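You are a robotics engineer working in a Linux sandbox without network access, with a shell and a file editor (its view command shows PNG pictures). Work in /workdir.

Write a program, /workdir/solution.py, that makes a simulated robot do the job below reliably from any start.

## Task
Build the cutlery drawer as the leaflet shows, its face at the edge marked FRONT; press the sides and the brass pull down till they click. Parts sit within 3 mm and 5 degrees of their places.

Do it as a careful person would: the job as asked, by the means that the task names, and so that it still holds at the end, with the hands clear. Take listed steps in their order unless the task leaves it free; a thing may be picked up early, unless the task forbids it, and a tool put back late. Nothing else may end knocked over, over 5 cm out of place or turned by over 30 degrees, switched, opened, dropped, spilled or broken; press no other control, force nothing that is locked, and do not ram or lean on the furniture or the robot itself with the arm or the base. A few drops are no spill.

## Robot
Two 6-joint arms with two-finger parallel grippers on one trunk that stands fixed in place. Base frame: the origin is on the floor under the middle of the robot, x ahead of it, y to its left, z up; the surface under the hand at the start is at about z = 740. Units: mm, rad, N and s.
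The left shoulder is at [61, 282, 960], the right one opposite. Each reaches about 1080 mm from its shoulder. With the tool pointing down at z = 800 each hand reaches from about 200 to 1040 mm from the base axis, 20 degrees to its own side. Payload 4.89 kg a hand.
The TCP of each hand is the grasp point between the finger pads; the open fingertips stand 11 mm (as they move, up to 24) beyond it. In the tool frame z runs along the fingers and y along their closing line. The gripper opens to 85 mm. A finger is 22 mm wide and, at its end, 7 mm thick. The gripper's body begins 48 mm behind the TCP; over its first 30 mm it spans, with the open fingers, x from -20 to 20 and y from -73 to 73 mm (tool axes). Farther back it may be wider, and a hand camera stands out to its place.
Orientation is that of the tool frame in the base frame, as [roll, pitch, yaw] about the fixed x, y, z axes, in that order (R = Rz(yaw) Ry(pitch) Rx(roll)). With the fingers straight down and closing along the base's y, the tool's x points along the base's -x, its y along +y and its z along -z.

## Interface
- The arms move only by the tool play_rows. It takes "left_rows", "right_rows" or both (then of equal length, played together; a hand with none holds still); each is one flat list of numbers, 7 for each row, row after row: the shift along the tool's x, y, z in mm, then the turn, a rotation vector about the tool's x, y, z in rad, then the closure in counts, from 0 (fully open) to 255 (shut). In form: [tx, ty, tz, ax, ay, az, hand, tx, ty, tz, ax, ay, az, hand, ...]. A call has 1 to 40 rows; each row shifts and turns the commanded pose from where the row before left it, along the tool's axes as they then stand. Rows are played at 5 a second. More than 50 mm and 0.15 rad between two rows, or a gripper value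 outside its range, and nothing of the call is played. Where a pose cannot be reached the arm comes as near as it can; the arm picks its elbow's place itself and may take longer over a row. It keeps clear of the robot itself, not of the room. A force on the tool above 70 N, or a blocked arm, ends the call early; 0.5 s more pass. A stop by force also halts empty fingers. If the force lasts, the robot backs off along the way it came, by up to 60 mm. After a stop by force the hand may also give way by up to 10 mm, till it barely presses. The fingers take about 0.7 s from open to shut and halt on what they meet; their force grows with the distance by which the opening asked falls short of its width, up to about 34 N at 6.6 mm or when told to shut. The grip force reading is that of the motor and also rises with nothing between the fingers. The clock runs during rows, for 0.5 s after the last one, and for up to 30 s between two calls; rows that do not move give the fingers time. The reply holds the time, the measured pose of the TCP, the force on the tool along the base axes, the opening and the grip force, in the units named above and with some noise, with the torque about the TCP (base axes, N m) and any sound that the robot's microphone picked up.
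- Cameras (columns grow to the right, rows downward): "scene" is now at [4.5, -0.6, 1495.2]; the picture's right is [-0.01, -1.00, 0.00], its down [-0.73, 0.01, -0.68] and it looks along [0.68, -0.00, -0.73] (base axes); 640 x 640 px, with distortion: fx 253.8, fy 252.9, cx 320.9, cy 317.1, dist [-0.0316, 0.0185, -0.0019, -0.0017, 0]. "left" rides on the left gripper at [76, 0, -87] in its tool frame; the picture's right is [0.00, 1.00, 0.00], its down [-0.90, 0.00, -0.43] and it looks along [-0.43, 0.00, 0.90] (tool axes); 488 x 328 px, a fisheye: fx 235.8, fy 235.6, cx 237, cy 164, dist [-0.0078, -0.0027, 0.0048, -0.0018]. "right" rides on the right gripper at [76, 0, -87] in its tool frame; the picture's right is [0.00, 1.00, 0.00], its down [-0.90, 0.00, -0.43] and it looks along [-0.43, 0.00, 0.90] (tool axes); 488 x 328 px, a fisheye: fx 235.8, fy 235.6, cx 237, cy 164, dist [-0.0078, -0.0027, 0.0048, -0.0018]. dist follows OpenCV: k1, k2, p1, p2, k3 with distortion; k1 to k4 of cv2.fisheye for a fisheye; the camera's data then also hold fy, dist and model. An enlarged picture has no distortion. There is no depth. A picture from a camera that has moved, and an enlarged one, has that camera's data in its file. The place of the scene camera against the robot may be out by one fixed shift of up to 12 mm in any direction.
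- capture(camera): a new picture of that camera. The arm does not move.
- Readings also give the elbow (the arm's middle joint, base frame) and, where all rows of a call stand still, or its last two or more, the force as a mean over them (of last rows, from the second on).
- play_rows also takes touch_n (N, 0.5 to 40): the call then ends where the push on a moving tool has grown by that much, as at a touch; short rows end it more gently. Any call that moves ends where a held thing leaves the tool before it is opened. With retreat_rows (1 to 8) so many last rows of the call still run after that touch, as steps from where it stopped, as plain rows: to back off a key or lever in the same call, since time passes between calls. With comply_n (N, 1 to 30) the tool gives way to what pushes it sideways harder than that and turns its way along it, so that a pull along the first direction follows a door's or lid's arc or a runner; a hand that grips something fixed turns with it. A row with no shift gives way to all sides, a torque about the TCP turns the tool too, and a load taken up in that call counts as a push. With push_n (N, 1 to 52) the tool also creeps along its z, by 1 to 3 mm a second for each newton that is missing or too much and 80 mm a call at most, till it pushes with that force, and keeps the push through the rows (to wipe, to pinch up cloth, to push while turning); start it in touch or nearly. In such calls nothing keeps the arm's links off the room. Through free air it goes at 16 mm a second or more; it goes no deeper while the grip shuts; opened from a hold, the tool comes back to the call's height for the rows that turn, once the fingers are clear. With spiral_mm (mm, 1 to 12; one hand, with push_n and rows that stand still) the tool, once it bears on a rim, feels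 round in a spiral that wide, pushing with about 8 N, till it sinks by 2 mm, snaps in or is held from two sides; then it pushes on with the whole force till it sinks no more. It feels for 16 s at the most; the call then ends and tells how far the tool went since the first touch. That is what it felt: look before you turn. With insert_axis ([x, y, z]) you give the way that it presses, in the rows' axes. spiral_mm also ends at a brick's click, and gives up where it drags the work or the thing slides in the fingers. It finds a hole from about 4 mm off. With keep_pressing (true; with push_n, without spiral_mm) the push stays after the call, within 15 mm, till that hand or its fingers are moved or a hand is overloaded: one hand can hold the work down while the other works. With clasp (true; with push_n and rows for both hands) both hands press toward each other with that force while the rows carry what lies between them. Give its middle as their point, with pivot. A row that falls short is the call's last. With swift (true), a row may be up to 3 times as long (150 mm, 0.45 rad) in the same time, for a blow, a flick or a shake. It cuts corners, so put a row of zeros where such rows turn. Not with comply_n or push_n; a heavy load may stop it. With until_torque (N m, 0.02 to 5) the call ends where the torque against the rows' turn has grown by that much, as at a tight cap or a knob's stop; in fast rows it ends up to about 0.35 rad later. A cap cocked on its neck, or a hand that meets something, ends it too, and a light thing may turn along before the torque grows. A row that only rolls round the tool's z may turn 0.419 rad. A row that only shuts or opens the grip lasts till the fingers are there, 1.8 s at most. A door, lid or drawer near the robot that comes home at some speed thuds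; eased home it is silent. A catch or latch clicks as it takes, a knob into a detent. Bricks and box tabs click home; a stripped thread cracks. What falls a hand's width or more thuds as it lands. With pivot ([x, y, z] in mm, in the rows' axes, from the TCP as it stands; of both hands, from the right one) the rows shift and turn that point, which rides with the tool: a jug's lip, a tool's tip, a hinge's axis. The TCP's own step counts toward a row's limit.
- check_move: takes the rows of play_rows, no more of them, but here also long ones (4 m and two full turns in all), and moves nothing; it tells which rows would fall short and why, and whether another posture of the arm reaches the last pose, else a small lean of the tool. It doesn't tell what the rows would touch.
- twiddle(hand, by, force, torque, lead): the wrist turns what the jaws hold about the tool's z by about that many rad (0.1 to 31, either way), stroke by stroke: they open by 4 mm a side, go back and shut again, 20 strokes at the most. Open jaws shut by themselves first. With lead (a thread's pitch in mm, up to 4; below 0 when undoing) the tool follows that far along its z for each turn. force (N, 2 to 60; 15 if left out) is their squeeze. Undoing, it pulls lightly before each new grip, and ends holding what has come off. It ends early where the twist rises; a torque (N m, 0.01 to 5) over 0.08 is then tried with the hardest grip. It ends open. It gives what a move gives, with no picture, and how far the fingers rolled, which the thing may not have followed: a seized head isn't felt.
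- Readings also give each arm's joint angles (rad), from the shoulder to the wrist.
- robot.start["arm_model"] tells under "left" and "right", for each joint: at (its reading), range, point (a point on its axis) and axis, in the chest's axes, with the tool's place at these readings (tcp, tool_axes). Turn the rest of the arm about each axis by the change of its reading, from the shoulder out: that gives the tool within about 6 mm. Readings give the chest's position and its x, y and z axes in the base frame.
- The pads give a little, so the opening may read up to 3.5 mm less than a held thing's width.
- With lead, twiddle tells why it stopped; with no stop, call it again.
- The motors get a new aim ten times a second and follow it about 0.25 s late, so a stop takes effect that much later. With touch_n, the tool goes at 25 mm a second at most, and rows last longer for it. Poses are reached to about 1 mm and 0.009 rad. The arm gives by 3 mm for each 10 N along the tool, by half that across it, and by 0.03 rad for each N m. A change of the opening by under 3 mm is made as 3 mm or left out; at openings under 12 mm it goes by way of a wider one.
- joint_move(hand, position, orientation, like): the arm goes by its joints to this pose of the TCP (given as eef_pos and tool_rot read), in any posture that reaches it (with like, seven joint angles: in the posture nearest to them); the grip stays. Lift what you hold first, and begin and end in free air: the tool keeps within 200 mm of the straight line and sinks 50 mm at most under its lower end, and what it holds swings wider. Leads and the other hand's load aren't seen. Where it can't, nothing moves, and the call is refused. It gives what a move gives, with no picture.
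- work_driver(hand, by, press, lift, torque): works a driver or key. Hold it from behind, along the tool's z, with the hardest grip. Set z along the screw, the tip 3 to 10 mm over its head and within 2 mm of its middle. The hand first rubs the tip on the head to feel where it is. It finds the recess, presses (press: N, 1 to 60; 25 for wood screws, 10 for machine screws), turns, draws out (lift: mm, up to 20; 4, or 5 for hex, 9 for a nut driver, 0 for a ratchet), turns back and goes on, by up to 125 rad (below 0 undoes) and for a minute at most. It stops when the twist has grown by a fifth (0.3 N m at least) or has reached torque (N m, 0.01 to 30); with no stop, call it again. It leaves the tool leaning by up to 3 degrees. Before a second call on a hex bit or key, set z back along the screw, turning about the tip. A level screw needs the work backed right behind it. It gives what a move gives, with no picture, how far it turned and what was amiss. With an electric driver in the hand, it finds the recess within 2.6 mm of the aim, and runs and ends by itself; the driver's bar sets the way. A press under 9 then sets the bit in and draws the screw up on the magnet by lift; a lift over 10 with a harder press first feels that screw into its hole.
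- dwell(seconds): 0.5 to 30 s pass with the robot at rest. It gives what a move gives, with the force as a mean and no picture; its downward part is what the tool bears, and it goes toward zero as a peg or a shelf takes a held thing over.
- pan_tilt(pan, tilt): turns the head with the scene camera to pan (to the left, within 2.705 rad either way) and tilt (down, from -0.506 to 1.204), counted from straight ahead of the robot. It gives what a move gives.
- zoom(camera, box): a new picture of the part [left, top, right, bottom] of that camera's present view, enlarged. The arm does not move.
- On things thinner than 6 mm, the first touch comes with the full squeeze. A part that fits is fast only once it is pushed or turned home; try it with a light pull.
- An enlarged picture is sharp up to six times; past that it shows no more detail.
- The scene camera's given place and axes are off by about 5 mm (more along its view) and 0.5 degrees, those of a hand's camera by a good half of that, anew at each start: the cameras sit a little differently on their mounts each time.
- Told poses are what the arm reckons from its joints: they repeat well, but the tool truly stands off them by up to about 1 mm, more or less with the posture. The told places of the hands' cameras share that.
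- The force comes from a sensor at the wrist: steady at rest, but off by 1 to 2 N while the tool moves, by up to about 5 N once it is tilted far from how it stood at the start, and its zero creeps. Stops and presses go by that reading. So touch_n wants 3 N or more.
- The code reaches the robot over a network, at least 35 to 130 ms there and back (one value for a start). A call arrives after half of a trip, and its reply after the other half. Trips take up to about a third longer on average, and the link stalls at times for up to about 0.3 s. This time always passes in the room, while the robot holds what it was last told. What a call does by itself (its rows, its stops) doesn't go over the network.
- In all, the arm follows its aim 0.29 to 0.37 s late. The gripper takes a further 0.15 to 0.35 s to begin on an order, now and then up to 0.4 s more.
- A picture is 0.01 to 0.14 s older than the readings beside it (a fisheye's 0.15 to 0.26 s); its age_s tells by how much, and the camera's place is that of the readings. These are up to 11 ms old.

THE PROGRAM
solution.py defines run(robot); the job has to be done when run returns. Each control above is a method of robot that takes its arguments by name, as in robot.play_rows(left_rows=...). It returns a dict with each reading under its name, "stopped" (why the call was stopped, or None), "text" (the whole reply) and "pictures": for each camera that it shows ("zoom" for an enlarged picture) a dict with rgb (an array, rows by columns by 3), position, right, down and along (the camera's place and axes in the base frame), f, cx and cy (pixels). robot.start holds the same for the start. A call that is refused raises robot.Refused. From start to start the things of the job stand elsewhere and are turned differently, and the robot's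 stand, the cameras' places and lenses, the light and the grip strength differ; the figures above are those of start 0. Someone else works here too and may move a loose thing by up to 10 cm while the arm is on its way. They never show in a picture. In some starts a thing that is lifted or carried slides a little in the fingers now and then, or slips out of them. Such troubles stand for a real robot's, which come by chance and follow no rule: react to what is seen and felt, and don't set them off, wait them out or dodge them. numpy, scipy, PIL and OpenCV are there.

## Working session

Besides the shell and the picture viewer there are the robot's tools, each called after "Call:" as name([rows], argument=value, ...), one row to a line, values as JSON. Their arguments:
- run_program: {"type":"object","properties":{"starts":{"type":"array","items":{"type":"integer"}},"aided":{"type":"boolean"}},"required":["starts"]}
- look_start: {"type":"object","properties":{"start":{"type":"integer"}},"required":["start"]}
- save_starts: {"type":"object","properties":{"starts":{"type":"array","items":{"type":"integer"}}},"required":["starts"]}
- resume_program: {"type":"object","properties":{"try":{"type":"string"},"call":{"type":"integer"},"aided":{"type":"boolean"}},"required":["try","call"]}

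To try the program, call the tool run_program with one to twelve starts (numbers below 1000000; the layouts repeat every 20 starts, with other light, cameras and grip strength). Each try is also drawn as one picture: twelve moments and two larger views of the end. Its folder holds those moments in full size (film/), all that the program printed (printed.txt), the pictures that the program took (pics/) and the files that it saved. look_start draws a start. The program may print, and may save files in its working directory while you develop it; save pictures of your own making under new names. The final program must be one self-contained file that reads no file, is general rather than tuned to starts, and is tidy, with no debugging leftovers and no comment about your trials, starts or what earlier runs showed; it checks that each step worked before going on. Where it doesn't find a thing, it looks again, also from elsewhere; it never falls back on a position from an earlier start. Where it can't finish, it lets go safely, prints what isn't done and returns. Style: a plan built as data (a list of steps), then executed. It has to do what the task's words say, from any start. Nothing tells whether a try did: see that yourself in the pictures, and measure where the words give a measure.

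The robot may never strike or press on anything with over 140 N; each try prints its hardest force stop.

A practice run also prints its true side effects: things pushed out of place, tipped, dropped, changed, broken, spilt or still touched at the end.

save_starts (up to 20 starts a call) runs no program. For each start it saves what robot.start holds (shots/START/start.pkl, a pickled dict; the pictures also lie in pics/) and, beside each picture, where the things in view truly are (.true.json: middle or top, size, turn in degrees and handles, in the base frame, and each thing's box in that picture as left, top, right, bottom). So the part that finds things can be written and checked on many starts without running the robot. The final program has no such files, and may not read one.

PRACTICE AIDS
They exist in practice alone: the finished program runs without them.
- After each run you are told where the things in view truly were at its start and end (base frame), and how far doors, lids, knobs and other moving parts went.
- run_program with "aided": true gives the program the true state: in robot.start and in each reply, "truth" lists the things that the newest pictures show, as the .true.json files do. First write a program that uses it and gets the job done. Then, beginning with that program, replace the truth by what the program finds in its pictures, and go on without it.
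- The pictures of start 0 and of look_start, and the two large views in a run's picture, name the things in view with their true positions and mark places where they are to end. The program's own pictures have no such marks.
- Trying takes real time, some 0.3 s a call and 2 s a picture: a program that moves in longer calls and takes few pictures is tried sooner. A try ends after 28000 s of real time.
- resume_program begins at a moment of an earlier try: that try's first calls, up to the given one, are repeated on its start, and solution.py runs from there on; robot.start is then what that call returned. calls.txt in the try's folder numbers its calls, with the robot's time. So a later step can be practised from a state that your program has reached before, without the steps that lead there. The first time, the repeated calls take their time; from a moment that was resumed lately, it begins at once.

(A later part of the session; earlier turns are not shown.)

```bash
cd /workdir; cat src/85_skills.py src/90_plan.py src/95_run.py
```

```text
# ---------------------------------------------------------------------------------------------
# What the hands do
# ---------------------------------------------------------------------------------------------

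HELD = (0.8, 0.05, 4.0, 0.0005, 0.05, 0.0005)
SLIDES = [shift(z=sink) @ spin(Y, tilt) for sink in (0, -6) for tilt in (0, -0.07, 0.07, -0.18, 0.18)]
STILL_HELD = (0.4, 0.05, 0.6, 0.0005, 0.002, 0.0005)
SEATED = (1.5, 1.5, 4.0, 0.03, 0.03, 0.01)
RISES = [shift(z=rise) for rise in (0, 5, 11)]
LOOK_DISTANCE = 110.0


def stand_off(cell, tool, opening):
    """The tool's pose, backed off till the fingers, open or shut, are clear of everything."""
    obstacles, fingers = cell.world.obstacles(), gripper_boxes(opening) + gripper_boxes(0)
    poses = [tool @ shift(z=-back) for back in np.arange(15.0, 120.0, 3.0)]
    return next((pose for pose in poses if fingers.at(pose).gap(obstacles) > 6), poses[-1])


def close_on(arm, part, grasp):
    """Slide the open fingers over the part and shut them on it."""
    start = arm.aim
    met = arm.touch(part.pose @ grasp.tool, 8)
    if not met:
        arm.set_opening(0)
    if met or abs(arm.opening - grasp.width) > 3.5:
        arm.set_opening(grasp.opening)
        arm.move(start, step=15.0)
        raise Setback(f"the {arm.side} hand got no hold of the {part.name}")
    error = difference(arm.pose, part.pose @ grasp.tool) * (1, 0, 1, 0, 1, 0)
    arm.load, arm.grasp = part, grasp
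    arm.hold = inverse(grasp.tool @ make_pose(error[:3], error[3:]))


def take(cell, arm, part, grasp):
    """Look at the part from some way off and from close by, then take hold of it."""
    arm.set_opening(grasp.opening)
    cell.travel(arm, within_reach(arm, part.pose @ grasp.tool @ shift(z=-LOOK_DISTANCE)))
    pictures = cell.close_ups(arm, part)
    confirm(cell.world, part, pictures)
    cell.travel(arm, stand_off(cell, part.pose @ grasp.tool, grasp.opening))
    confirm(cell.world, part, pictures + cell.close_ups(arm, part))
    arm.move(stand_off(cell, part.pose @ grasp.tool, grasp.opening))
    close_on(arm, part, grasp)


def let_go(cell, arm):
    """Open the fingers and draw them off the part."""
    arm.load = None
    arm.set_opening(arm.grasp.opening)
    arm.move(stand_off(cell, arm.aim, arm.grasp.opening), step=15.0)


def lift(cell, arm):
    """Raise the load straight up till it is free."""
    part, start = arm.load, arm.aim
    height = free_height(part.boxes(), cell.world.obstacles(without=[part]), 6.0) + 10
    if arm.touch(raised(start, height), 15):
        arm.touch(start, 15)
        let_go(cell, arm)
        raise Setback(f"the {part.name} is stuck")


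def pick(cell, transfer, part):
    """Pick the part up, unless the arm holds it already."""
    if transfer.arm.load is not part:
        cell.engage(transfer.arm)
        take(cell, transfer.arm, part, transfer.grasp)
        lift(cell, transfer.arm)


def show_load(cell, arm):
    """If the scene camera sees a thin load edge on, turn it; returns whether it was turned."""
    place, obstacles = arm.load.pose[:3, 3], cell.world.obstacles(without=[arm.load])
    sight = unit(cell.overview.eye - place)
    if arm.grasp.width > 20 or abs(arm.aim[:3, 1] @ sight) > 0.4:
        return False
    for turn, inward in itertools.product((0.5, -0.5, 0.8, -0.8, 1.2, -1.2), (0, 40)):
        nearer = place + inward * unit((arm.base - place) * (1, 1, 0))
        pose = shift(*nearer) @ spin(Z, turn) @ shift(*-place) @ arm.aim
        posture = arm.posture(pose)
        if (abs(pose[:3, 1] @ sight) > 0.5 and clearance(arm.moving().at(pose), obstacles) > 12
                and posture.easy and abs(posture.turn - arm.posture(arm.aim).turn) < 2):
            cell.travel(arm, pose)
            return True
    return False


def measure_load(cell, arm, with_drawer=False, anew=True):
    """Measure how the load sits between the pads, along which it may have slid."""
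    world, part, tool = cell.world, arm.load, arm.pose
    pictures = cell.close_ups(arm, part, from_afar=True)
    drawer = measure_drawer(world, pictures) if with_drawer else []
    pivot = tool @ shift(z=6) @ spin(Y, np.arctan2(tool[2, 0], tool[2, 2]))
    spread, starts = (HELD, SLIDES) if anew else (STILL_HELD, [np.eye(4)])
    measure_part(world, part, pictures, pivot, spread, starts, drawer)
    arm.hold = inverse(tool) @ part.pose


def set_down(cell, arm, goal):
    """Carry the load to a place on the table and leave it there."""
    part = arm.load
    cell.travel(arm, raised(goal, TRAVEL_MARGIN + 5) @ inverse(arm.hold))
    show_load(cell, arm)
    measure_load(cell, arm)
    cell.travel(arm, raised(goal, 8) @ inverse(arm.hold))
    arm.touch(raised(goal, -6) @ inverse(arm.hold), 4)
    part.pose = goal
    let_go(cell, arm)


def hand_over(cell, part, giver, meeting, taker):
    """Pass the part from one hand to the other."""
    pick(cell, giver, part)
    cell.travel(giver.arm, meeting @ inverse(giver.arm.hold))
    measure_load(cell, giver.arm)
    take(cell, taker.arm, part, taker.grasp)
    let_go(cell, giver.arm)
    cell.travel(giver.arm, giver.arm.aim @ shift(z=-50))
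    cell.rest(giver.arm)


def line_up(cell, arm, tool_at, height):
    """Bring the load to this height over its seat, and correct its place by sight."""
    world, part = cell.world, arm.load
    cell.travel(arm, tool_at(height + 20))
    edge_on = show_load(cell, arm)
    measure_load(cell, arm, with_drawer=True)
    if edge_on:
        cell.travel(arm, tool_at(height + 20))
    for _ in range(4):
        arm.move(tool_at(height))
        expected = inverse(world.bottom.pose) @ part.pose
        measure_load(cell, arm, with_drawer=True, anew=not edge_on)
        if apart(part.shape, inverse(world.bottom.pose) @ part.pose, expected) < 1.5:
            break
    arm.move(tool_at(height))


def pass_rim(arm, tool_at, rim):
    """Ease the load past a rim, shaking it a little; returns whether it hangs free again."""
    arm.play([arm.aim] * 3)
    free = arm.force[2]
    if arm.touch(tool_at(rim + 1.5), 8):
        return False
    shakes = [(0, 0, -1), (1, 0, -1.5), (0, 1, -1.5), (-1, 0, -2), (0, -1, -2), (0, 0, -3), (0, 0, -4.5)]
    poses = [tool_at(rim + z, 1.2 * x, 1.2 * y) for x, y, z in shakes for _ in range(2)]
    stopped = arm.play(poses + poses[-1:] * 2, touch_n=20)
    log('   rim', rim, 'force', arm.force - (0, 0, free), arm.moment, stopped)
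    return not stopped and arm.force[2] - free < 2.5


def insert(cell, arm, step, seat):
    """Hold the load over its seat, line it up by sight and lower it in."""
    world, part, top = cell.world, arm.load, step.rims[0]

    def tool_at(height, x=0.0, y=0.0):
        lead = step.lead * np.clip(height / top, 0, 1)
        return world.bottom.pose @ shift(x, y - lead, height) @ seat @ inverse(arm.hold)

    cell.engage(arm)
    for _ in range(3):
        line_up(cell, arm, tool_at, top + 5)
        if all(pass_rim(arm, tool_at, rim) for rim in step.rims):
            arm.touch(tool_at(-3), 20)
        short = (inverse(world.bottom.pose) @ part.pose)[2, 3] - seat[2, 3]
        log('   short %.1f' % short)
        if cell.link.clicked or short < 4.0:
            return let_go(cell, arm)
        arm.move(raised(arm.aim, top + 20 - short), step=14.0)
    world.drawer_doubted = True
    raise Setback(f"the {part.name} doesn't go in")


def fingertip_on(cell, places):
    """Set shut fingertips on the first of the places; returns their arm."""
    plan = plan_fingertip(cell.arms, places, cell.world.obstacles())
    if plan is None:
        raise Setback("no hand reaches the place to press on")
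    arm, pose = plan
    cell.engage(arm)
    arm.set_opening(0)
    cell.travel(arm, raised(pose, 15))
    if not arm.touch(raised(pose, -12), 5):
        arm.move(raised(pose, 15))
        raise Setback("there was nothing to press on")
    return arm


def press(cell, part, place, force):
    """Press down on a place on the part's top."""
    arm = fingertip_on(cell, [carry(part.pose, (*place, part.shape.half[2]))])
    start = arm.aim
    arm.play([start] * 10, push_n=force)
    log('   pressed', arm.pose[:3, 3] - start[:3, 3], arm.force)
    arm.move(raised(start, 15), step=15.0)


def drag(cell, part, place, way, force):
    """Draw a part over the table with the fingertips, which press on a place on its top."""
    arm = fingertip_on(cell, [place, place + way])
    poses = arm.way(arm.aim, shift(*way) @ arm.aim, max(5.0, np.linalg.norm(way) / 36))
    arm.play([arm.aim] * 3 + poses, push_n=force)
    part.pose = shift(*way) @ part.pose
    arm.move(raised(arm.aim, 30), step=15.0)


def inspect(cell, part, seat):
    """Look at a part in its seat; returns how far its worst corner is from where it belongs."""
    world, place = cell.world, part.pose[:3, 3]
    arm = min(cell.arms, key=lambda arm: np.linalg.norm(arm.aim[:3, 3] - place))
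    if np.linalg.norm(arm.aim[:3, 3] - place) < 150:
        cell.travel(arm, within_reach(arm, arm.aim @ shift(z=-60)))
    else:
        cell.view(arm, place, 220)
    pictures = cell.close_ups(arm, part, from_afar=True)
    drawer = measure_drawer(world, pictures)
    part.pose = world.bottom.pose @ seat
    score = measure_part(world, part, pictures, part.pose, SEATED, RISES, drawer)
    if score < 0.35 and not cell.link.clicked:
        part.lose()
        raise Setback(f"the {part.name} isn't in its seat")
    log('   off', (difference(part.pose, world.bottom.pose @ seat) * K6).round(1))
    return apart(part.shape, part.pose, world.bottom.pose @ seat)


def get_clear(cell):
    """Raise the hands that are low."""
    world = cell.world
    for arm in cell.arms:
        arm.aim = arm.pose
        boxes = arm.moving().at(arm.aim)
        if boxes.lowest() < TABLE + 110:
            height = free_height(boxes, world.obstacles(without=[arm.load]), 8.0)
            arm.touch(raised(arm.aim, height + (0 if arm.load else 15)), 15)
        if not arm.load and arm.aim[2, 3] < TABLE + 140:
            cell.travel(arm, within_reach(arm, raised(arm.aim, TABLE + 150 - arm.aim[2, 3])))


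# ---------------------------------------------------------------------------------------------
# The leaflet's steps
# ---------------------------------------------------------------------------------------------

@dataclass(eq=False)
class Step:
    """A part and its seat.  The rims are the heights over the seat at which the part enters
    holes or grooves.  It starts down in front of its seat by the lead, to keep it off its
    neighbours.  A part with catches is pressed at these places of its top till it clicks."""
    part: str
    seat: np.ndarray
    rims: tuple
    lead: float = 0.0
    catches: tuple = ()


ACROSS = np.pi / 2
DOWELS = ((0, 0), (-100, 0), (100, 0))
ASSEMBLY = [
    Step("left side", seat("left side", -123, 0, yaw=ACROSS), (9,), catches=DOWELS),
    Step("right side", seat("right side", 123, 0, yaw=ACROSS), (9,), catches=DOWELS),
    Step("inner front", seat("inner front", 0, -123), (68,)),
    Step("back", seat("back", 0, 123), (68,)),
    Step("cross divider", seat("cross divider", 0, 58), (68,)),
    *(Step("long divider", seat("long divider", x, -32.5, yaw=ACROSS), (68, 45)) for x in LONG_SLOTS),
    *(Step("short divider", seat("short divider", x, 90.5, yaw=ACROSS), (68, 45)) for x in SHORT_SLOTS),
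    Step("face", seat("face", 0, -145.2, foot=3), (77, 20), lead=2.5),
    Step("pull", seat("pull", 0, -153.4, foot=82), (16,), catches=((0, 9), (0, 9))),
    Step("till", seat("till", 0, 88, foot=57), (23,), lead=1.5),
]


# ---------------------------------------------------------------------------------------------
# Carrying out the plan
# ---------------------------------------------------------------------------------------------

ATTEMPTS = 12
TOLERANCE = 2.5


def park(cell, part, keep_clear, onward=None):
    """Set the part down out of the way; returns whether there was a way to."""
    transfer = plan_parking(cell.arms, cell.world, part, keep_clear, onward)
    if transfer:
        pick(cell, transfer, part)
        set_down(cell, transfer.arm, transfer.goal)
    return transfer is not None


def pass_on(cell, part, goal):
    """Get the part from one hand into the other; returns whether there was a way to."""
    handover = plan_handover(cell.arms, cell.world, part, goal)
    if handover:
        hand_over(cell, part, *handover)
    return handover is not None


def draw_out(cell, part):
    """Draw the part to where it is easier to take; returns whether there was a way to."""
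    way = None if holder(cell.arms, part) else plan_drag(cell.arms, cell.world, part)
    if way is not None:
        drag(cell, part, top_of(part), way, 8)
        part.lose()
        get_clear(cell)
        find(cell, part)
    return way is not None


def prepare(cell):
    """Clear a site that the arms reach well, bring the bottom there and read its print."""
    world, bottom = cell.world, cell.world.bottom
    for part in world.parts:
        if part.pose is None and part.last_pose is not None:
            find(cell, part)
    site = plan_site(cell.arms, world, ASSEMBLY)
    log('site', site[:2, 3] - bottom.pose[:2, 3])
    keep_clear = (swept(bottom.shape.boxes, bottom.pose, site).grown(-30)
                  + finished_drawer(ASSEMBLY).at(site))
    hindrances = in_the_way(world, site, ASSEMBLY) + [arm.load for arm in cell.arms if arm.load]
    for part in reversed(dict.fromkeys(hindrances)):
        if not park(cell, part, keep_clear):
            draw_out(cell, part)
            raise Setback(f"the {part.name} is in the way")
    way = site[:3, 3] - bottom.pose[:3, 3]
    if np.linalg.norm(way) > 10:
        drag(cell, bottom, top_of(bottom) + 60 * unit(way), way, 20)
    pictures = look_at_drawer(cell)
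    if not turn_to_front(world, pictures):
        raise Setback("the word FRONT isn't to be seen")
    if apart(bottom.shape, bottom.pose, site) > 35:
        raise Setback("the bottom isn't at its site")


def fetch(cell, part, step):
    """Get the part into a hand that can seat it; returns the transfer that is left to do."""
    world = cell.world
    for _ in range(4):
        goal = world.bottom.pose @ step.seat
        transfer = plan_transfer(cell.arms, world, part, goal)
        if transfer:
            pick(cell, transfer, part)
            return transfer
        drawer = finished_drawer(ASSEMBLY).at(world.bottom.pose)
        if not (park(cell, part, drawer, goal) or pass_on(cell, part, goal)
                or draw_out(cell, part) or park(cell, part, drawer)):
            break
    raise Setback(f"no hand can take the {part.name} to its seat")


def secure(cell, part, step):
    """Press the part home and make sure that it is; returns whether it is."""
    world = cell.world
    seat = inverse(world.bottom.pose) @ nearest_alike(
        part.shape, world.bottom.pose @ step.seat, part.pose)
    for place in step.catches:
        if not cell.link.clicked:
            press(cell, part, place, 50)
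    if step.catches:
        inspect(cell, part, seat)
        return cell.link.clicked
    for _ in range(2):
        if inspect(cell, part, seat) < TOLERANCE:
            return True
        part.pose = upright(part.shape, part.pose)
        high_end = 0.6 * part.shape.half[0] * np.clip(50 * part.pose[2, 0], -1, 1)
        press(cell, part, (high_end, 0), 15)
    return inspect(cell, part, seat) < TOLERANCE


def nearly_seated(cell, part, step):
    goal = cell.world.bottom.pose @ step.seat
    off = np.abs(difference(nearest_alike(part.shape, part.pose, goal), goal))
    return not holder(cell.arms, part) and np.all(off < (4, 4, 12, 0.1, 0.1, 0.05))


def build_in(cell, step):
    """Take a part to its seat, unless it is there, and see it home."""
    world, part = cell.world, cell.world.next_part(step.part)
    if world.drawer_doubted:
        look_at_drawer(cell)
    if cell.link.clicked:
        part.pose = world.bottom.pose @ step.seat
    if part.pose is None:
        find(cell, part)
    if not (nearly_seated(cell, part, step) and secure(cell, part, step)):
        transfer = fetch(cell, part, step)
        log('transfer', transfer.arm.side, transfer.cost)
        insert(cell, transfer.arm, step, inverse(world.bottom.pose) @ transfer.goal)
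        if not secure(cell, part, step):
            raise Setback(f"the {part.name} doesn't go home")
    part.seat = step.seat
    world.set_drawer(world.bottom.pose)


def finish(cell):
    """Set down what is still held, and take the hands away."""
    for arm in cell.arms:
        if arm.load and not park(cell, arm.load, Boxes()):
            arm.touch(raised(arm.aim, TABLE - arm.load.boxes().lowest() - 6), 4)
            let_go(cell, arm)
    get_clear(cell)
    for arm in cell.arms:
        cell.rest(arm)


def persist(cell, action, *arguments):
    """Carry out an action, and after a setback try it again; returns the last setback if all
    attempts fail, else None."""
    cell.link.clicked, trouble = False, None
    for _ in range(ATTEMPTS):
        try:
            if trouble:
                get_clear(cell)
            action(cell, *arguments)
            return None
        except Setback as setback:
            log('SETBACK', setback)
            trouble = setback
    return trouble


PLAN = [("finding the parts", survey), ("laying out the bottom", prepare),
        *((f"building in the {step.part}", build_in, step) for step in ASSEMBLY)]


def run(robot):
    cell = Cell(robot, [step.part for step in ASSEMBLY])
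    for index, (_, action, *arguments) in enumerate(PLAN):
        trouble = persist(cell, action, *arguments)
        if trouble:
            print(f"Given up: {trouble}. Not done: {', '.join(name for name, *_ in PLAN[index:])}.")
            break
    trouble = persist(cell, finish)
    if trouble:
        print(f"The hands aren't clear: {trouble}.")
```

```bash
cd /workdir; cat src/60_world.py src/70_planning.py
```

```text
# ---------------------------------------------------------------------------------------------
# What is known of the things on the table
# ---------------------------------------------------------------------------------------------

RACK_FLOOR, RACK_HEIGHT = 10.0, 22.0


def seat(name, x, y, foot=12.0, yaw=0.0):
    """A part's pose in the bottom's frame: x to the right, y away from the edge marked FRONT."""
    return shift(x, y, foot - 6 + SHAPES[name].half[2]) @ spin(Z, yaw)


@dataclass(eq=False)
class Part:
    """A thing with its pose, None while that isn't known, and its seat once it is built in."""
    name: str
    pose: np.ndarray = None
    seat: np.ndarray = None
    last_pose: np.ndarray = None

    @property
    def shape(self):
        return SHAPES[self.name]

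    def boxes(self):
        return self.shape.boxes.at(self.pose)

    def lose(self):
        self.last_pose, self.pose, self.seat = self.pose, None, None


def joined(boxes):
    return sum(boxes, Boxes())


def upright(shape, pose):
    """Of the poses that leave the shape alike, the one whose z points most upward."""
    return max((pose @ turn for turn in shape.symmetries), key=lambda alike: round(alike[2, 2], 1))


def squared(pose):
    """The pose, turned so that the axis that is nearest to the upright is truly upright."""
    axis = pose[:3, np.abs(pose[2, :3]).argmax()]
    turn = np.cross(axis * np.sign(axis[2]), Z)
    return moved_to(spin(unit(turn), np.arcsin(np.linalg.norm(turn))) @ pose, pose[:3, 3])


def nearest_alike(shape, pose, other):
    """Of the poses that leave the shape alike, the one nearest to the other."""
    return min((pose @ turn for turn in shape.symmetries), key=lambda alike: apart(shape, alike, other))


def apart(shape, pose, other):
    """How far the shape's corners move, at the most, from one pose to the other."""
    corners = shape.hull.corners()[0]
    return np.linalg.norm(carry(pose, corners) - carry(other, corners), axis=1).max()


def rack_slot(shape, pose):
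    """The piece of rack under a part that stands in one."""
    foot = pose[2, 3] - shape.half[2] - TABLE
    if abs(pose[2, 2]) < 0.999 or abs(foot - RACK_FLOOR) > 3.5 or shape.half[1] > 10:
        return Boxes()
    length, width = min(shape.half[0] + 5, 66), shape.half[1] + 8
    slot = Boxes.spans((-length, length, -width, width, 0, RACK_HEIGHT))
    return slot.at(shift(*pose[:2, 3], TABLE) @ spin(Z, heading(pose)))


class World:
    """The parts, the leaflet, the racks and the table's extent."""

    def __init__(self, names):
        self.bottom, self.leaflet = Part("bottom", seat=np.eye(4)), Part("leaflet")
        self.parts = [self.bottom] + [Part(name) for name in names]
        self.racks, self.drawer_doubted = Boxes(), False
        self.table = np.array([[400.0, -650.0], [1300.0, 650.0]])

    @property
    def built(self):
        return [part for part in self.parts if part.seat is not None]

    @property
    def loose(self):
        return [part for part in self.parts if part.seat is None and part.pose is not None]

    def next_part(self, name):
        """A part of this name that isn't built in yet."""
        return next(part for part in self.parts if part.name == name and part.seat is None)

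    def solids(self, without=()):
        """The boxes of the parts and the leaflet."""
        boxes = joined(part.boxes() for part in self.parts
                       if part.pose is not None and part not in without)
        if self.leaflet.pose is None or self.leaflet in without:
            return boxes
        foot = self.leaflet.pose @ shift(z=-self.leaflet.shape.half[2])
        prop = Boxes.spans((-215, 215, 80, 220, 0, 110)).at(
            shift(*foot[:3, 3]) @ spin(Z, heading(foot)))
        return boxes + self.leaflet.boxes().grown(10) + prop

    def obstacles(self, without=()):
        return self.solids(without) + self.racks

    def racked(self, part):
        slot = rack_slot(part.shape, part.pose)
        return len(slot) > 0 and slot.grown(-6).gap(self.racks) < 0

    def on_table(self, boxes, margin):
        return within(self.table + [[margin], [-margin]], boxes.corners()).all()

    def around(self, place, distance):
        """The region of the table that lies round a place."""
        return np.clip(place[:2] + [[-distance], [distance]], *self.table)

    def set_drawer(self, pose):
        for part in self.built:
            part.pose = pose @ part.seat

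    def drawer(self):
        """The bottom and what is built on it, as one shape without the edges in its joints."""
        shape = copy.copy(self.bottom.shape)
        solids = [part.shape.boxes.at(part.seat) for part in self.built]
        shape.boxes, shape.edges = joined(solids), shape.edges[:0]
        for index, part in enumerate(self.built):
            edges = part.shape.edges.at(part.seat)
            others = joined(solids[:index] + solids[index + 1:]).grown(1.5)
            shape.edges += edges[~others.contain(edges.points)]
        return shape

    def imagined(self):
        """A copy to try plans in."""
        other = copy.copy(self)
        other.parts = [copy.copy(part) for part in self.parts]
        other.bottom = other.parts[0]
        return other


# ---------------------------------------------------------------------------------------------
# Planning of grasps, ways and places
# ---------------------------------------------------------------------------------------------

WIDEST_GRASP = 70.0
GRASP_DEPTHS = (32.0, 24.0, 17.0, 13.5)
GRASP_TILTS = (0.0, -0.17, 0.17, -0.35, 0.35, -0.52, 0.52, -0.7, 0.7)
GRASP_OFFSETS = (0.0, -20.0, 20.0, -40.0, 40.0, -70.0, 70.0)
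TRAVEL_MARGIN = 20.0


@dataclass
class Grasp:
    """The tool's pose in the part's frame, the width held and the opening to come with."""
    tool: np.ndarray
    width: float
    opening: int
    cost: float


@lru_cache(maxsize=None)
def grasps(name, axis, sign):
    """The grasps that come at the shape along one of its axes, the firmest first."""
    shape, found = SHAPES[name], []
    inward = sign * np.eye(3)[axis]
    for centre, half in zip(shape.holds.centres, shape.holds.halves):
        deepest = 2 * half[axis] - 2
        depths = sorted({min(depth, deepest) for depth in GRASP_DEPTHS})
        for closing, flip in itertools.product({0, 1, 2} - {axis}, (1, -1)):
            width, across = 2 * half[closing], flip * np.eye(3)[closing]
            along = np.cross(across, inward)
            frame = np.eye(4)
            frame[:3] = np.column_stack([along, across, inward, centre - half[axis] * inward])
            for depth, tilt, offset in itertools.product(depths, GRASP_TILTS, GRASP_OFFSETS):
                if width > WIDEST_GRASP or abs(offset) > max(abs(half @ along) - 25, 0):
                    continue
                tip = shift(offset + depth / 2 * np.tan(tilt), 0, depth - 11 * abs(np.sin(tilt)))
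                tool = frame @ tip @ spin(Y, tilt) @ shift(z=-tip_reach(width))
                cost = (6 * abs(tilt) + abs(offset) / 14 + (depths[-1] - depth) / 7
                        + abs(centre @ across) / 20)
                found.append(Grasp(tool, width, int(width + (18 if width > 15 else 14)), cost))
                found.append(Grasp(tool, width, int(width + 8), cost + 1.5))
    return sorted(found, key=lambda grasp: grasp.cost)


def grasps_from_above(part):
    axis = int(np.abs(part.pose[2, :3]).argmax())
    return grasps(part.name, axis, -np.sign(part.pose[2, axis]))


def raised(pose, height):
    return shift(z=height) @ pose


def clearance(boxes, obstacles):
    return min(boxes.gap(obstacles), boxes.lowest() - TABLE)


def free_height(boxes, obstacles, margin):
    """How far the boxes have to rise to be clear of the obstacles."""
    return next((height for height in np.arange(margin, 200.0, 2.0)
                 if boxes.at(shift(z=height)).gap(obstacles) >= margin), 200.0)


def holder(arms, part):
    return next((arm for arm in arms if arm.load is part), None)


class Spot:
    """A pose at which a part is to be taken or let go, with the obstacles there."""

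    def __init__(self, shape, pose, obstacles):
        self.pose, self.own, self.obstacles = pose, shape.boxes.at(pose), obstacles
        self.lift = free_height(self.own, obstacles, 6.0) + 12

    def cost(self, arm, grasp):
        """What it costs the arm to use this grasp here; infinite if it can't."""
        tool, strain = self.pose @ grasp.tool, 0.0
        for pose in (tool, raised(tool, self.lift), tool @ shift(z=-60)):
            posture = arm.posture(pose)
            strain = max(strain, posture.strain)
            if tool[2, 2] > -0.7 or not posture.easy:
                return np.inf
        gripper = gripper_boxes(grasp.opening)
        if (gripper.at(tool).gap(self.own) < 1
                or gripper_boxes(round(grasp.width)).at(tool).lowest() < TABLE + 1):
            return np.inf
        hand = joined(gripper.at(tool @ shift(z=-back)) for back in (0, 20, 45))
        room = (hand + arm.posture(tool).boxes().grown(12)).gap(self.obstacles, 6.0)
        return strain + max(0, 6 - room) / 2 if room > 1.2 else np.inf


@dataclass
class Transfer:
    """Which arm holds a part, how, and the pose at which it takes it or lets go of it."""
    arm: Arm
    grasp: Grasp
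    goal: np.ndarray
    cost: float


def ways_to_hold(arms, obstacles, part):
    """The ways to take the part where it is, the firmest first; or the way it is held."""
    arm = holder(arms, part)
    if arm:
        yield Transfer(arm, replace(arm.grasp, tool=inverse(arm.hold), cost=0.0), part.pose, 0.0)
        return
    spot = Spot(part.shape, part.pose, obstacles)
    for grasp, arm in itertools.product(grasps_from_above(part), arms):
        cost = grasp.cost + spot.cost(arm, grasp)
        if np.isfinite(cost):
            yield Transfer(arm, grasp, part.pose, cost)


def ways_to_seat(arms, obstacles, name, goal):
    """The ways to hold a part at its goal, or at a pose that is alike."""
    for turn in SHAPES[name].symmetries:
        yield from ways_to_hold(arms, obstacles, Part(name, goal @ turn))


def plan_transfer(arms, world, part, goal, holds=None):
    """The best way to take the part to the goal, or to a pose that is alike; None if there is none."""
    obstacles = world.obstacles(without=[part])
    spots = [Spot(part.shape, goal @ turn, obstacles) for turn in part.shape.symmetries]
    best = Transfer(None, None, None, np.inf)
    for hold in ways_to_hold(arms, obstacles, part) if holds is None else holds:
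        arm, grasp = hold.arm, hold.grasp
        if grasp.cost > best.cost:
            break
        for spot in spots:
            turns = [arm.posture(pose @ grasp.tool).turn for pose in (part.pose, spot.pose)]
            cost = hold.cost + spot.cost(arm, grasp) + 0.15 * abs(turns[1] - turns[0])
            if cost < best.cost:
                best = Transfer(arm, grasp, spot.pose, cost)
    return best if best.arm else None


def varied(holds, count):
    """The best of the holds, but only one for each place and slant of a hand."""
    chosen = {}
    for hold in sorted(holds, key=lambda hold: hold.cost):
        tool = hold.grasp.tool
        mark = *np.rint(tool[:3, :3].ravel() * 2), *np.rint(tool[:3, 3] @ tool[:3, :2] / 15)
        chosen.setdefault((hold.arm.side, *mark), hold)
    return list(chosen.values())[:count]


def plan_meeting(world, part, giver, taker):
    """A pose of the part above the table at which both hands can hold it; None if there is none."""
    tools = giver.grasp.tool, taker.grasp.tool
    across = unit(carry(tools[1], -240 * Z) - carry(tools[0], -240 * Z))
    down = tools[0][:3, 2] + tools[1][:3, 2] - 0.1 * tools[0][:3, 0]
    ahead = unit(np.cross(down, across))
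    frame = np.eye(4)
    frame[:3, :3] = np.column_stack([ahead, across, np.cross(ahead, across)])
    facing = spin(Z, np.pi * (giver.arm.sign > 0)) @ inverse(frame)
    obstacles = world.obstacles(without=[part])
    leans = sorted(itertools.product((0, -0.4, 0.4), (0, -0.4, 0.4), (0, -0.4, 0.4, -0.8, 0.8)),
                   key=np.linalg.norm)
    for height, lean, ahead in itertools.product((140, 190, 250), leans, (170, 90)):
        pose = make_pose((world.table[0, 0] + ahead, 0, TABLE + height), lean) @ facing
        sides = []
        for hold in (giver, taker):
            poses = [pose @ hold.grasp.tool @ shift(z=-back) for back in (0, 110)]
            postures = [hold.arm.posture(tool) for tool in poses]
            if all(posture.easy and posture.strain < 0.5 for posture in postures):
                sides.append((joined(gripper_boxes(hold.grasp.opening).at(tool) for tool in poses),
                              joined(posture.boxes() for posture in postures)))
        if len(sides) == 2 and sides[0][1].gap(sides[1][1]) > 30 and clearance(
                joined([*sides[0], *sides[1], part.shape.boxes.at(pose)]), obstacles) > 30:
            return pose
    return None


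def plan_handover(arms, world, part, goal):
    """How one hand takes the part, where it passes it on, and how the other takes it to the goal."""
    obstacles = world.obstacles(without=[part])
    pairs = itertools.product(varied(ways_to_hold(arms, obstacles, part), 60),
                              varied(ways_to_seat(arms, obstacles, part.name, goal), 60))
    tried = 0
    for giver, taker in sorted(pairs, key=lambda pair: pair[0].cost + pair[1].cost):
        hands = (joined(gripper_boxes(hold.grasp.opening).at(hold.grasp.tool @ shift(z=-back))
                        for back in (0, 25, 50)) for hold in (giver, taker))
        if giver.arm is not taker.arm and tried < 30 and Boxes.gap(*hands, 13.0) > 12:
            meeting, tried = plan_meeting(world, part, giver, taker), tried + 1
            if meeting is not None:
                return giver, meeting, taker
    return None


def finished_drawer(steps):
    return SHAPES["bottom"].boxes + joined(SHAPES[step.part].boxes.at(step.seat) for step in steps)


def reach_to_spare(arm, name, pose, lift):
    """The arm's spare reach with the tool pointing down at the part's top, lifted."""
    return arm.posture(look_down(pose[:3, 3] + (SHAPES[name].half[2] + lift) * Z)).spare


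def swept(boxes, start, goal):
    """The boxes at several points of a straight push from the start to the goal."""
    return joined(boxes.at(moved_to(start, place))
                  for place in np.linspace(start[:3, 3], goal[:3, 3], 5))


def in_the_way(world, site, steps):
    """The loose parts that would hinder the bottom's way to the site or the work there."""
    path = swept(world.bottom.shape.boxes, world.bottom.pose, site)
    drawer = finished_drawer(steps).at(site)
    return [part for part in world.loose if not world.racked(part)
            and (part.boxes().gap(path) < 12 or part.boxes().gap(drawer, 80) < 50)]


def rehearse(arms, world, site, steps):
    """The cost of all transfers with the bottom at the site."""
    world, total = world.imagined(), 0.0
    for part in in_the_way(world, site, steps):
        part.pose = None
    world.set_drawer(site)
    for step in steps:
        part, goal = world.next_part(step.part), site @ step.seat
        if not any(ways_to_seat(arms, world.obstacles(without=[part]), part.name, goal)):
            total += 100
        elif part.pose is not None:
            transfer = plan_transfer(arms, world, part, goal)
            total += min(transfer.cost if transfer else np.inf, 20 if world.racked(part) else 8)
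        part.pose, part.seat = goal, step.seat
    return total


def plan_site(arms, world, steps):
    """Where on the table the arms can best build the drawer."""
    start, finished, bottom = world.bottom.pose, finished_drawer(steps), world.bottom.shape.boxes
    movable = [part for part in world.loose if not world.racked(part)]
    fixed = world.obstacles(without=[world.bottom, *movable])
    room = min(bottom.at(start).gap(fixed) - 2, 10)
    fetchers = {part.name: [arm for arm in arms if reach_to_spare(arm, part.name, part.pose, 0) > 0]
                for part in world.loose if part not in movable}
    options = []
    for dx, dy in itertools.product(range(0, -300, -12), range(-120, 121, 20)):
        site = shift(dx, dy) @ start
        overhang = world.table[0, 0] - bottom.at(site).corners()[..., 0].min()
        if (dx or dy) and (overhang > 15 or swept(bottom, start, site).gap(fixed) < room):
            continue
        spares = np.array([max(reach_to_spare(arm, step.part, site @ step.seat, 70)
                               for arm in fetchers.get(step.part) or arms) for step in steps])
        cost = (np.sum(np.maximum(25 - spares, 0) ** 2) / 600 + max(0, overhang + 10) / 12
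                + max(0, 40 - finished.at(site).gap(fixed)) / 8 + np.hypot(dx, dy) / 100
                + 2 * bool(dx or dy) + 3 * len(in_the_way(world, site, steps)))
        options.append((cost, site))
    options.sort(key=lambda option: option[0])
    best, least = start, np.inf
    for cost, site in options[:40:2]:
        if cost > options[0][0] + (least - 20) / 4 + 1:
            break
        total = cost + rehearse(arms, world, site, steps)
        if total < least:
            best, least = site, total
    return best


def plan_parking(arms, world, part, keep_clear, onward=None):
    """A transfer that sets the part down, as it stands, at a free spot; if an onward goal is
    given, at one from which it can be taken there."""
    obstacles = world.obstacles(without=[part])
    holds = varied(ways_to_hold(arms, obstacles, part), 40)
    holds.sort(key=lambda hold: hold.grasp.cost)
    rest = moved_to(squared(part.pose), (0, 0, 0))
    rest = raised(rest, TABLE - part.shape.boxes.at(rest).lowest())
    if not holds or part.shape.hull.at(rest).lowest() > TABLE + 1:
        return None
    spots = [(np.hypot(x - part.pose[0, 3], y - part.pose[1, 3]) + 30 * abs(turn)
              + 2 * max(0, min(np.hypot(x - arm.base[0], y - arm.base[1]) for arm in arms) - 750),
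              x, y, turn)
             for x, y, turn in itertools.product(range(440, 960, 25), range(-700, 701, 35),
                                                 np.arange(-3, 5) * np.pi / 4)]
    for margin in (65.0, 40.0, 25.0):
        poses = (shift(x, y) @ spin(Z, turn) @ rest for _, x, y, turn in sorted(spots))
        free = (pose for pose in poses for boxes in [part.shape.hull.at(pose)]
                if world.on_table(boxes, 25) and boxes.gap(obstacles + keep_clear, margin) == margin)
        for pose in itertools.islice(free, 0, 180, 3):
            transfer = plan_transfer(arms, world, part, pose, holds)
            if transfer and (onward is None or plan_transfer(arms, world, part, onward, ways_to_hold(
                    arms, obstacles, Part(part.name, transfer.goal)))):
                return transfer
    return None


def leaning_out(arm, place, lean, turn, aside=0.0):
    """The tool at a place, pointing down but for leans away from the arm's base and aside."""
    outward = unit((place - arm.base) * (1, 1, 0))
    tool = look_down((0, 0, 0), np.arctan2(outward[1], outward[0]) + turn)
    return moved_to(make_pose(turn=lean * np.cross(outward, Z) + aside * outward) @ tool, place)


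def viewpoint(arm, target, distance, turn, obstacles):
    """A pose of the tool, well above the table, from which its camera looks at the target."""
    for lean in np.arange(0, 0.85, 0.05):
        pose = leaning_out(arm, target, lean, turn)
        pose = moved_to(pose, 2 * target - carry(pose @ CAMERA_MOUNT, distance * Z))
        pose = raised(pose, max(0, TABLE + 150 - pose[2, 3]))
        if arm.posture(pose).easy and gripper_boxes(FULL_OPENING).at(pose).gap(obstacles) > 25:
            return pose
    return None


def plan_fingertip(arms, places, obstacles):
    """An arm and a pose that sets its shut fingertips on the first of the places, with room to
    carry them on to the others; None if there is none."""
    options = []
    for arm, lean, aside, turn in itertools.product(
            arms, np.arange(7) / 10, (0, -0.3, 0.3), np.arange(-4, 5) / 2):
        pose = leaning_out(arm, places[0], lean, turn, aside) @ shift(z=-tip_reach(0))
        poses = [shift(*(place - places[0])) @ pose for place in places]
        postures = [arm.posture(raised(pose, height)) for pose in poses for height in (-15, 30)]
        if all(posture.easy for posture in postures):
            hand = joined(gripper_boxes(0).at(raised(pose, 8)) for pose in poses)
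            room = (hand + postures[0].boxes().grown(8)).gap(obstacles, 6.0)
            cost = (8 * np.hypot(lean, aside) + max(posture.strain for posture in postures) - room
                    + 0.1 * abs(postures[0].turn - arm.posture(arm.pose).turn)
                    + np.linalg.norm(arm.pose[:3, 3] - places[0]) / 400)
            options += [(cost, arm, pose)] if room > 0 else []
    return min(options, key=lambda option: option[0])[1:] if options else None


def top_of(part):
    """The middle of the part's upper face."""
    return part.pose[:3, 3] + part.shape.half[np.abs(part.pose[2, :3]).argmax()] * Z


def plan_drag(arms, world, part):
    """A shift over the table that brings a part to where it is easier to take; or None."""
    obstacles, boxes, options = world.obstacles(without=[part]), part.shape.hull, []
    room = min(part.boxes().gap(obstacles) - 1, 12)
    for angle, length in itertools.product(np.arange(12) * np.pi / 6, (50, 90, 140)):
        way = length * spin(Z, angle)[:3, 0]
        goal = shift(*way) @ part.pose
        if world.on_table(boxes.at(goal), 25) and swept(boxes, part.pose, goal).gap(obstacles) >= room:
            holds = itertools.islice(ways_to_hold(arms, obstacles.grown(8), Part(part.name, goal)), 8)
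            options.append((min((hold.cost for hold in holds), default=np.inf) + length / 100, way))
    top = top_of(part)
    return next((way for cost, way in sorted(options, key=lambda option: option[0])
                 if np.isfinite(cost) and plan_fingertip(arms, [top, top + way], obstacles)), None)


def within_reach(arm, pose):
    """The pose, drawn toward the arm's base till the arm reaches it."""
    inward = unit((arm.base - pose[:3, 3]) * (1, 1, 0))
    for distance in range(0, 400, 10):
        nearer = shift(*(distance * inward)) @ pose
        if arm.posture(nearer).spare > 8:
            return nearer
    return pose


def plan_route(arm, start, goal, moving, obstacles):
    """Poses to go through to the goal, low but clear of the obstacles.  The moving boxes are
    those of the gripper and its load, in the tool frame."""
    ends = [(end[:3, 3], max(clearance(moving.at(end), obstacles), 0)) for end in (start, goal)]

    def free(pose):
        posture = arm.posture(pose)
        wanted = min(gap - 1 + max(0, np.linalg.norm(pose[:3, 3] - place) - 60) / 4
                     for place, gap in ends)
        return (posture.feasible and posture.boxes().gap(obstacles) > 10
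                and clearance(moving.at(pose), obstacles) >= min(wanted, TRAVEL_MARGIN))

    def passable(corners):
        ways = (arm.way(first, second, 25.0, 0.12) for first, second in zip(corners, corners[1:]))
        return all(free(pose) for way in ways for pose in way)

    if passable([start, goal]):
        return [goal]
    for height in np.arange(min(start[2, 3], goal[2, 3]), 1150, 12.0):
        first, last = (within_reach(arm, raised(end, max(0, height - end[2, 3])))
                       for end in (start, goal))
        way = arm.way(first, last)
        middle = way[len(way) // 2]
        detour = shift(*(100 * unit((arm.base - middle[:3, 3]) * (1, 1, 0)))) @ middle
        for corners in ([first, last, goal], [first, detour, last, goal]):
            if passable([start, *corners]):
                return corners
    raise Setback(f"the {arm.side} hand has no clear way")
```

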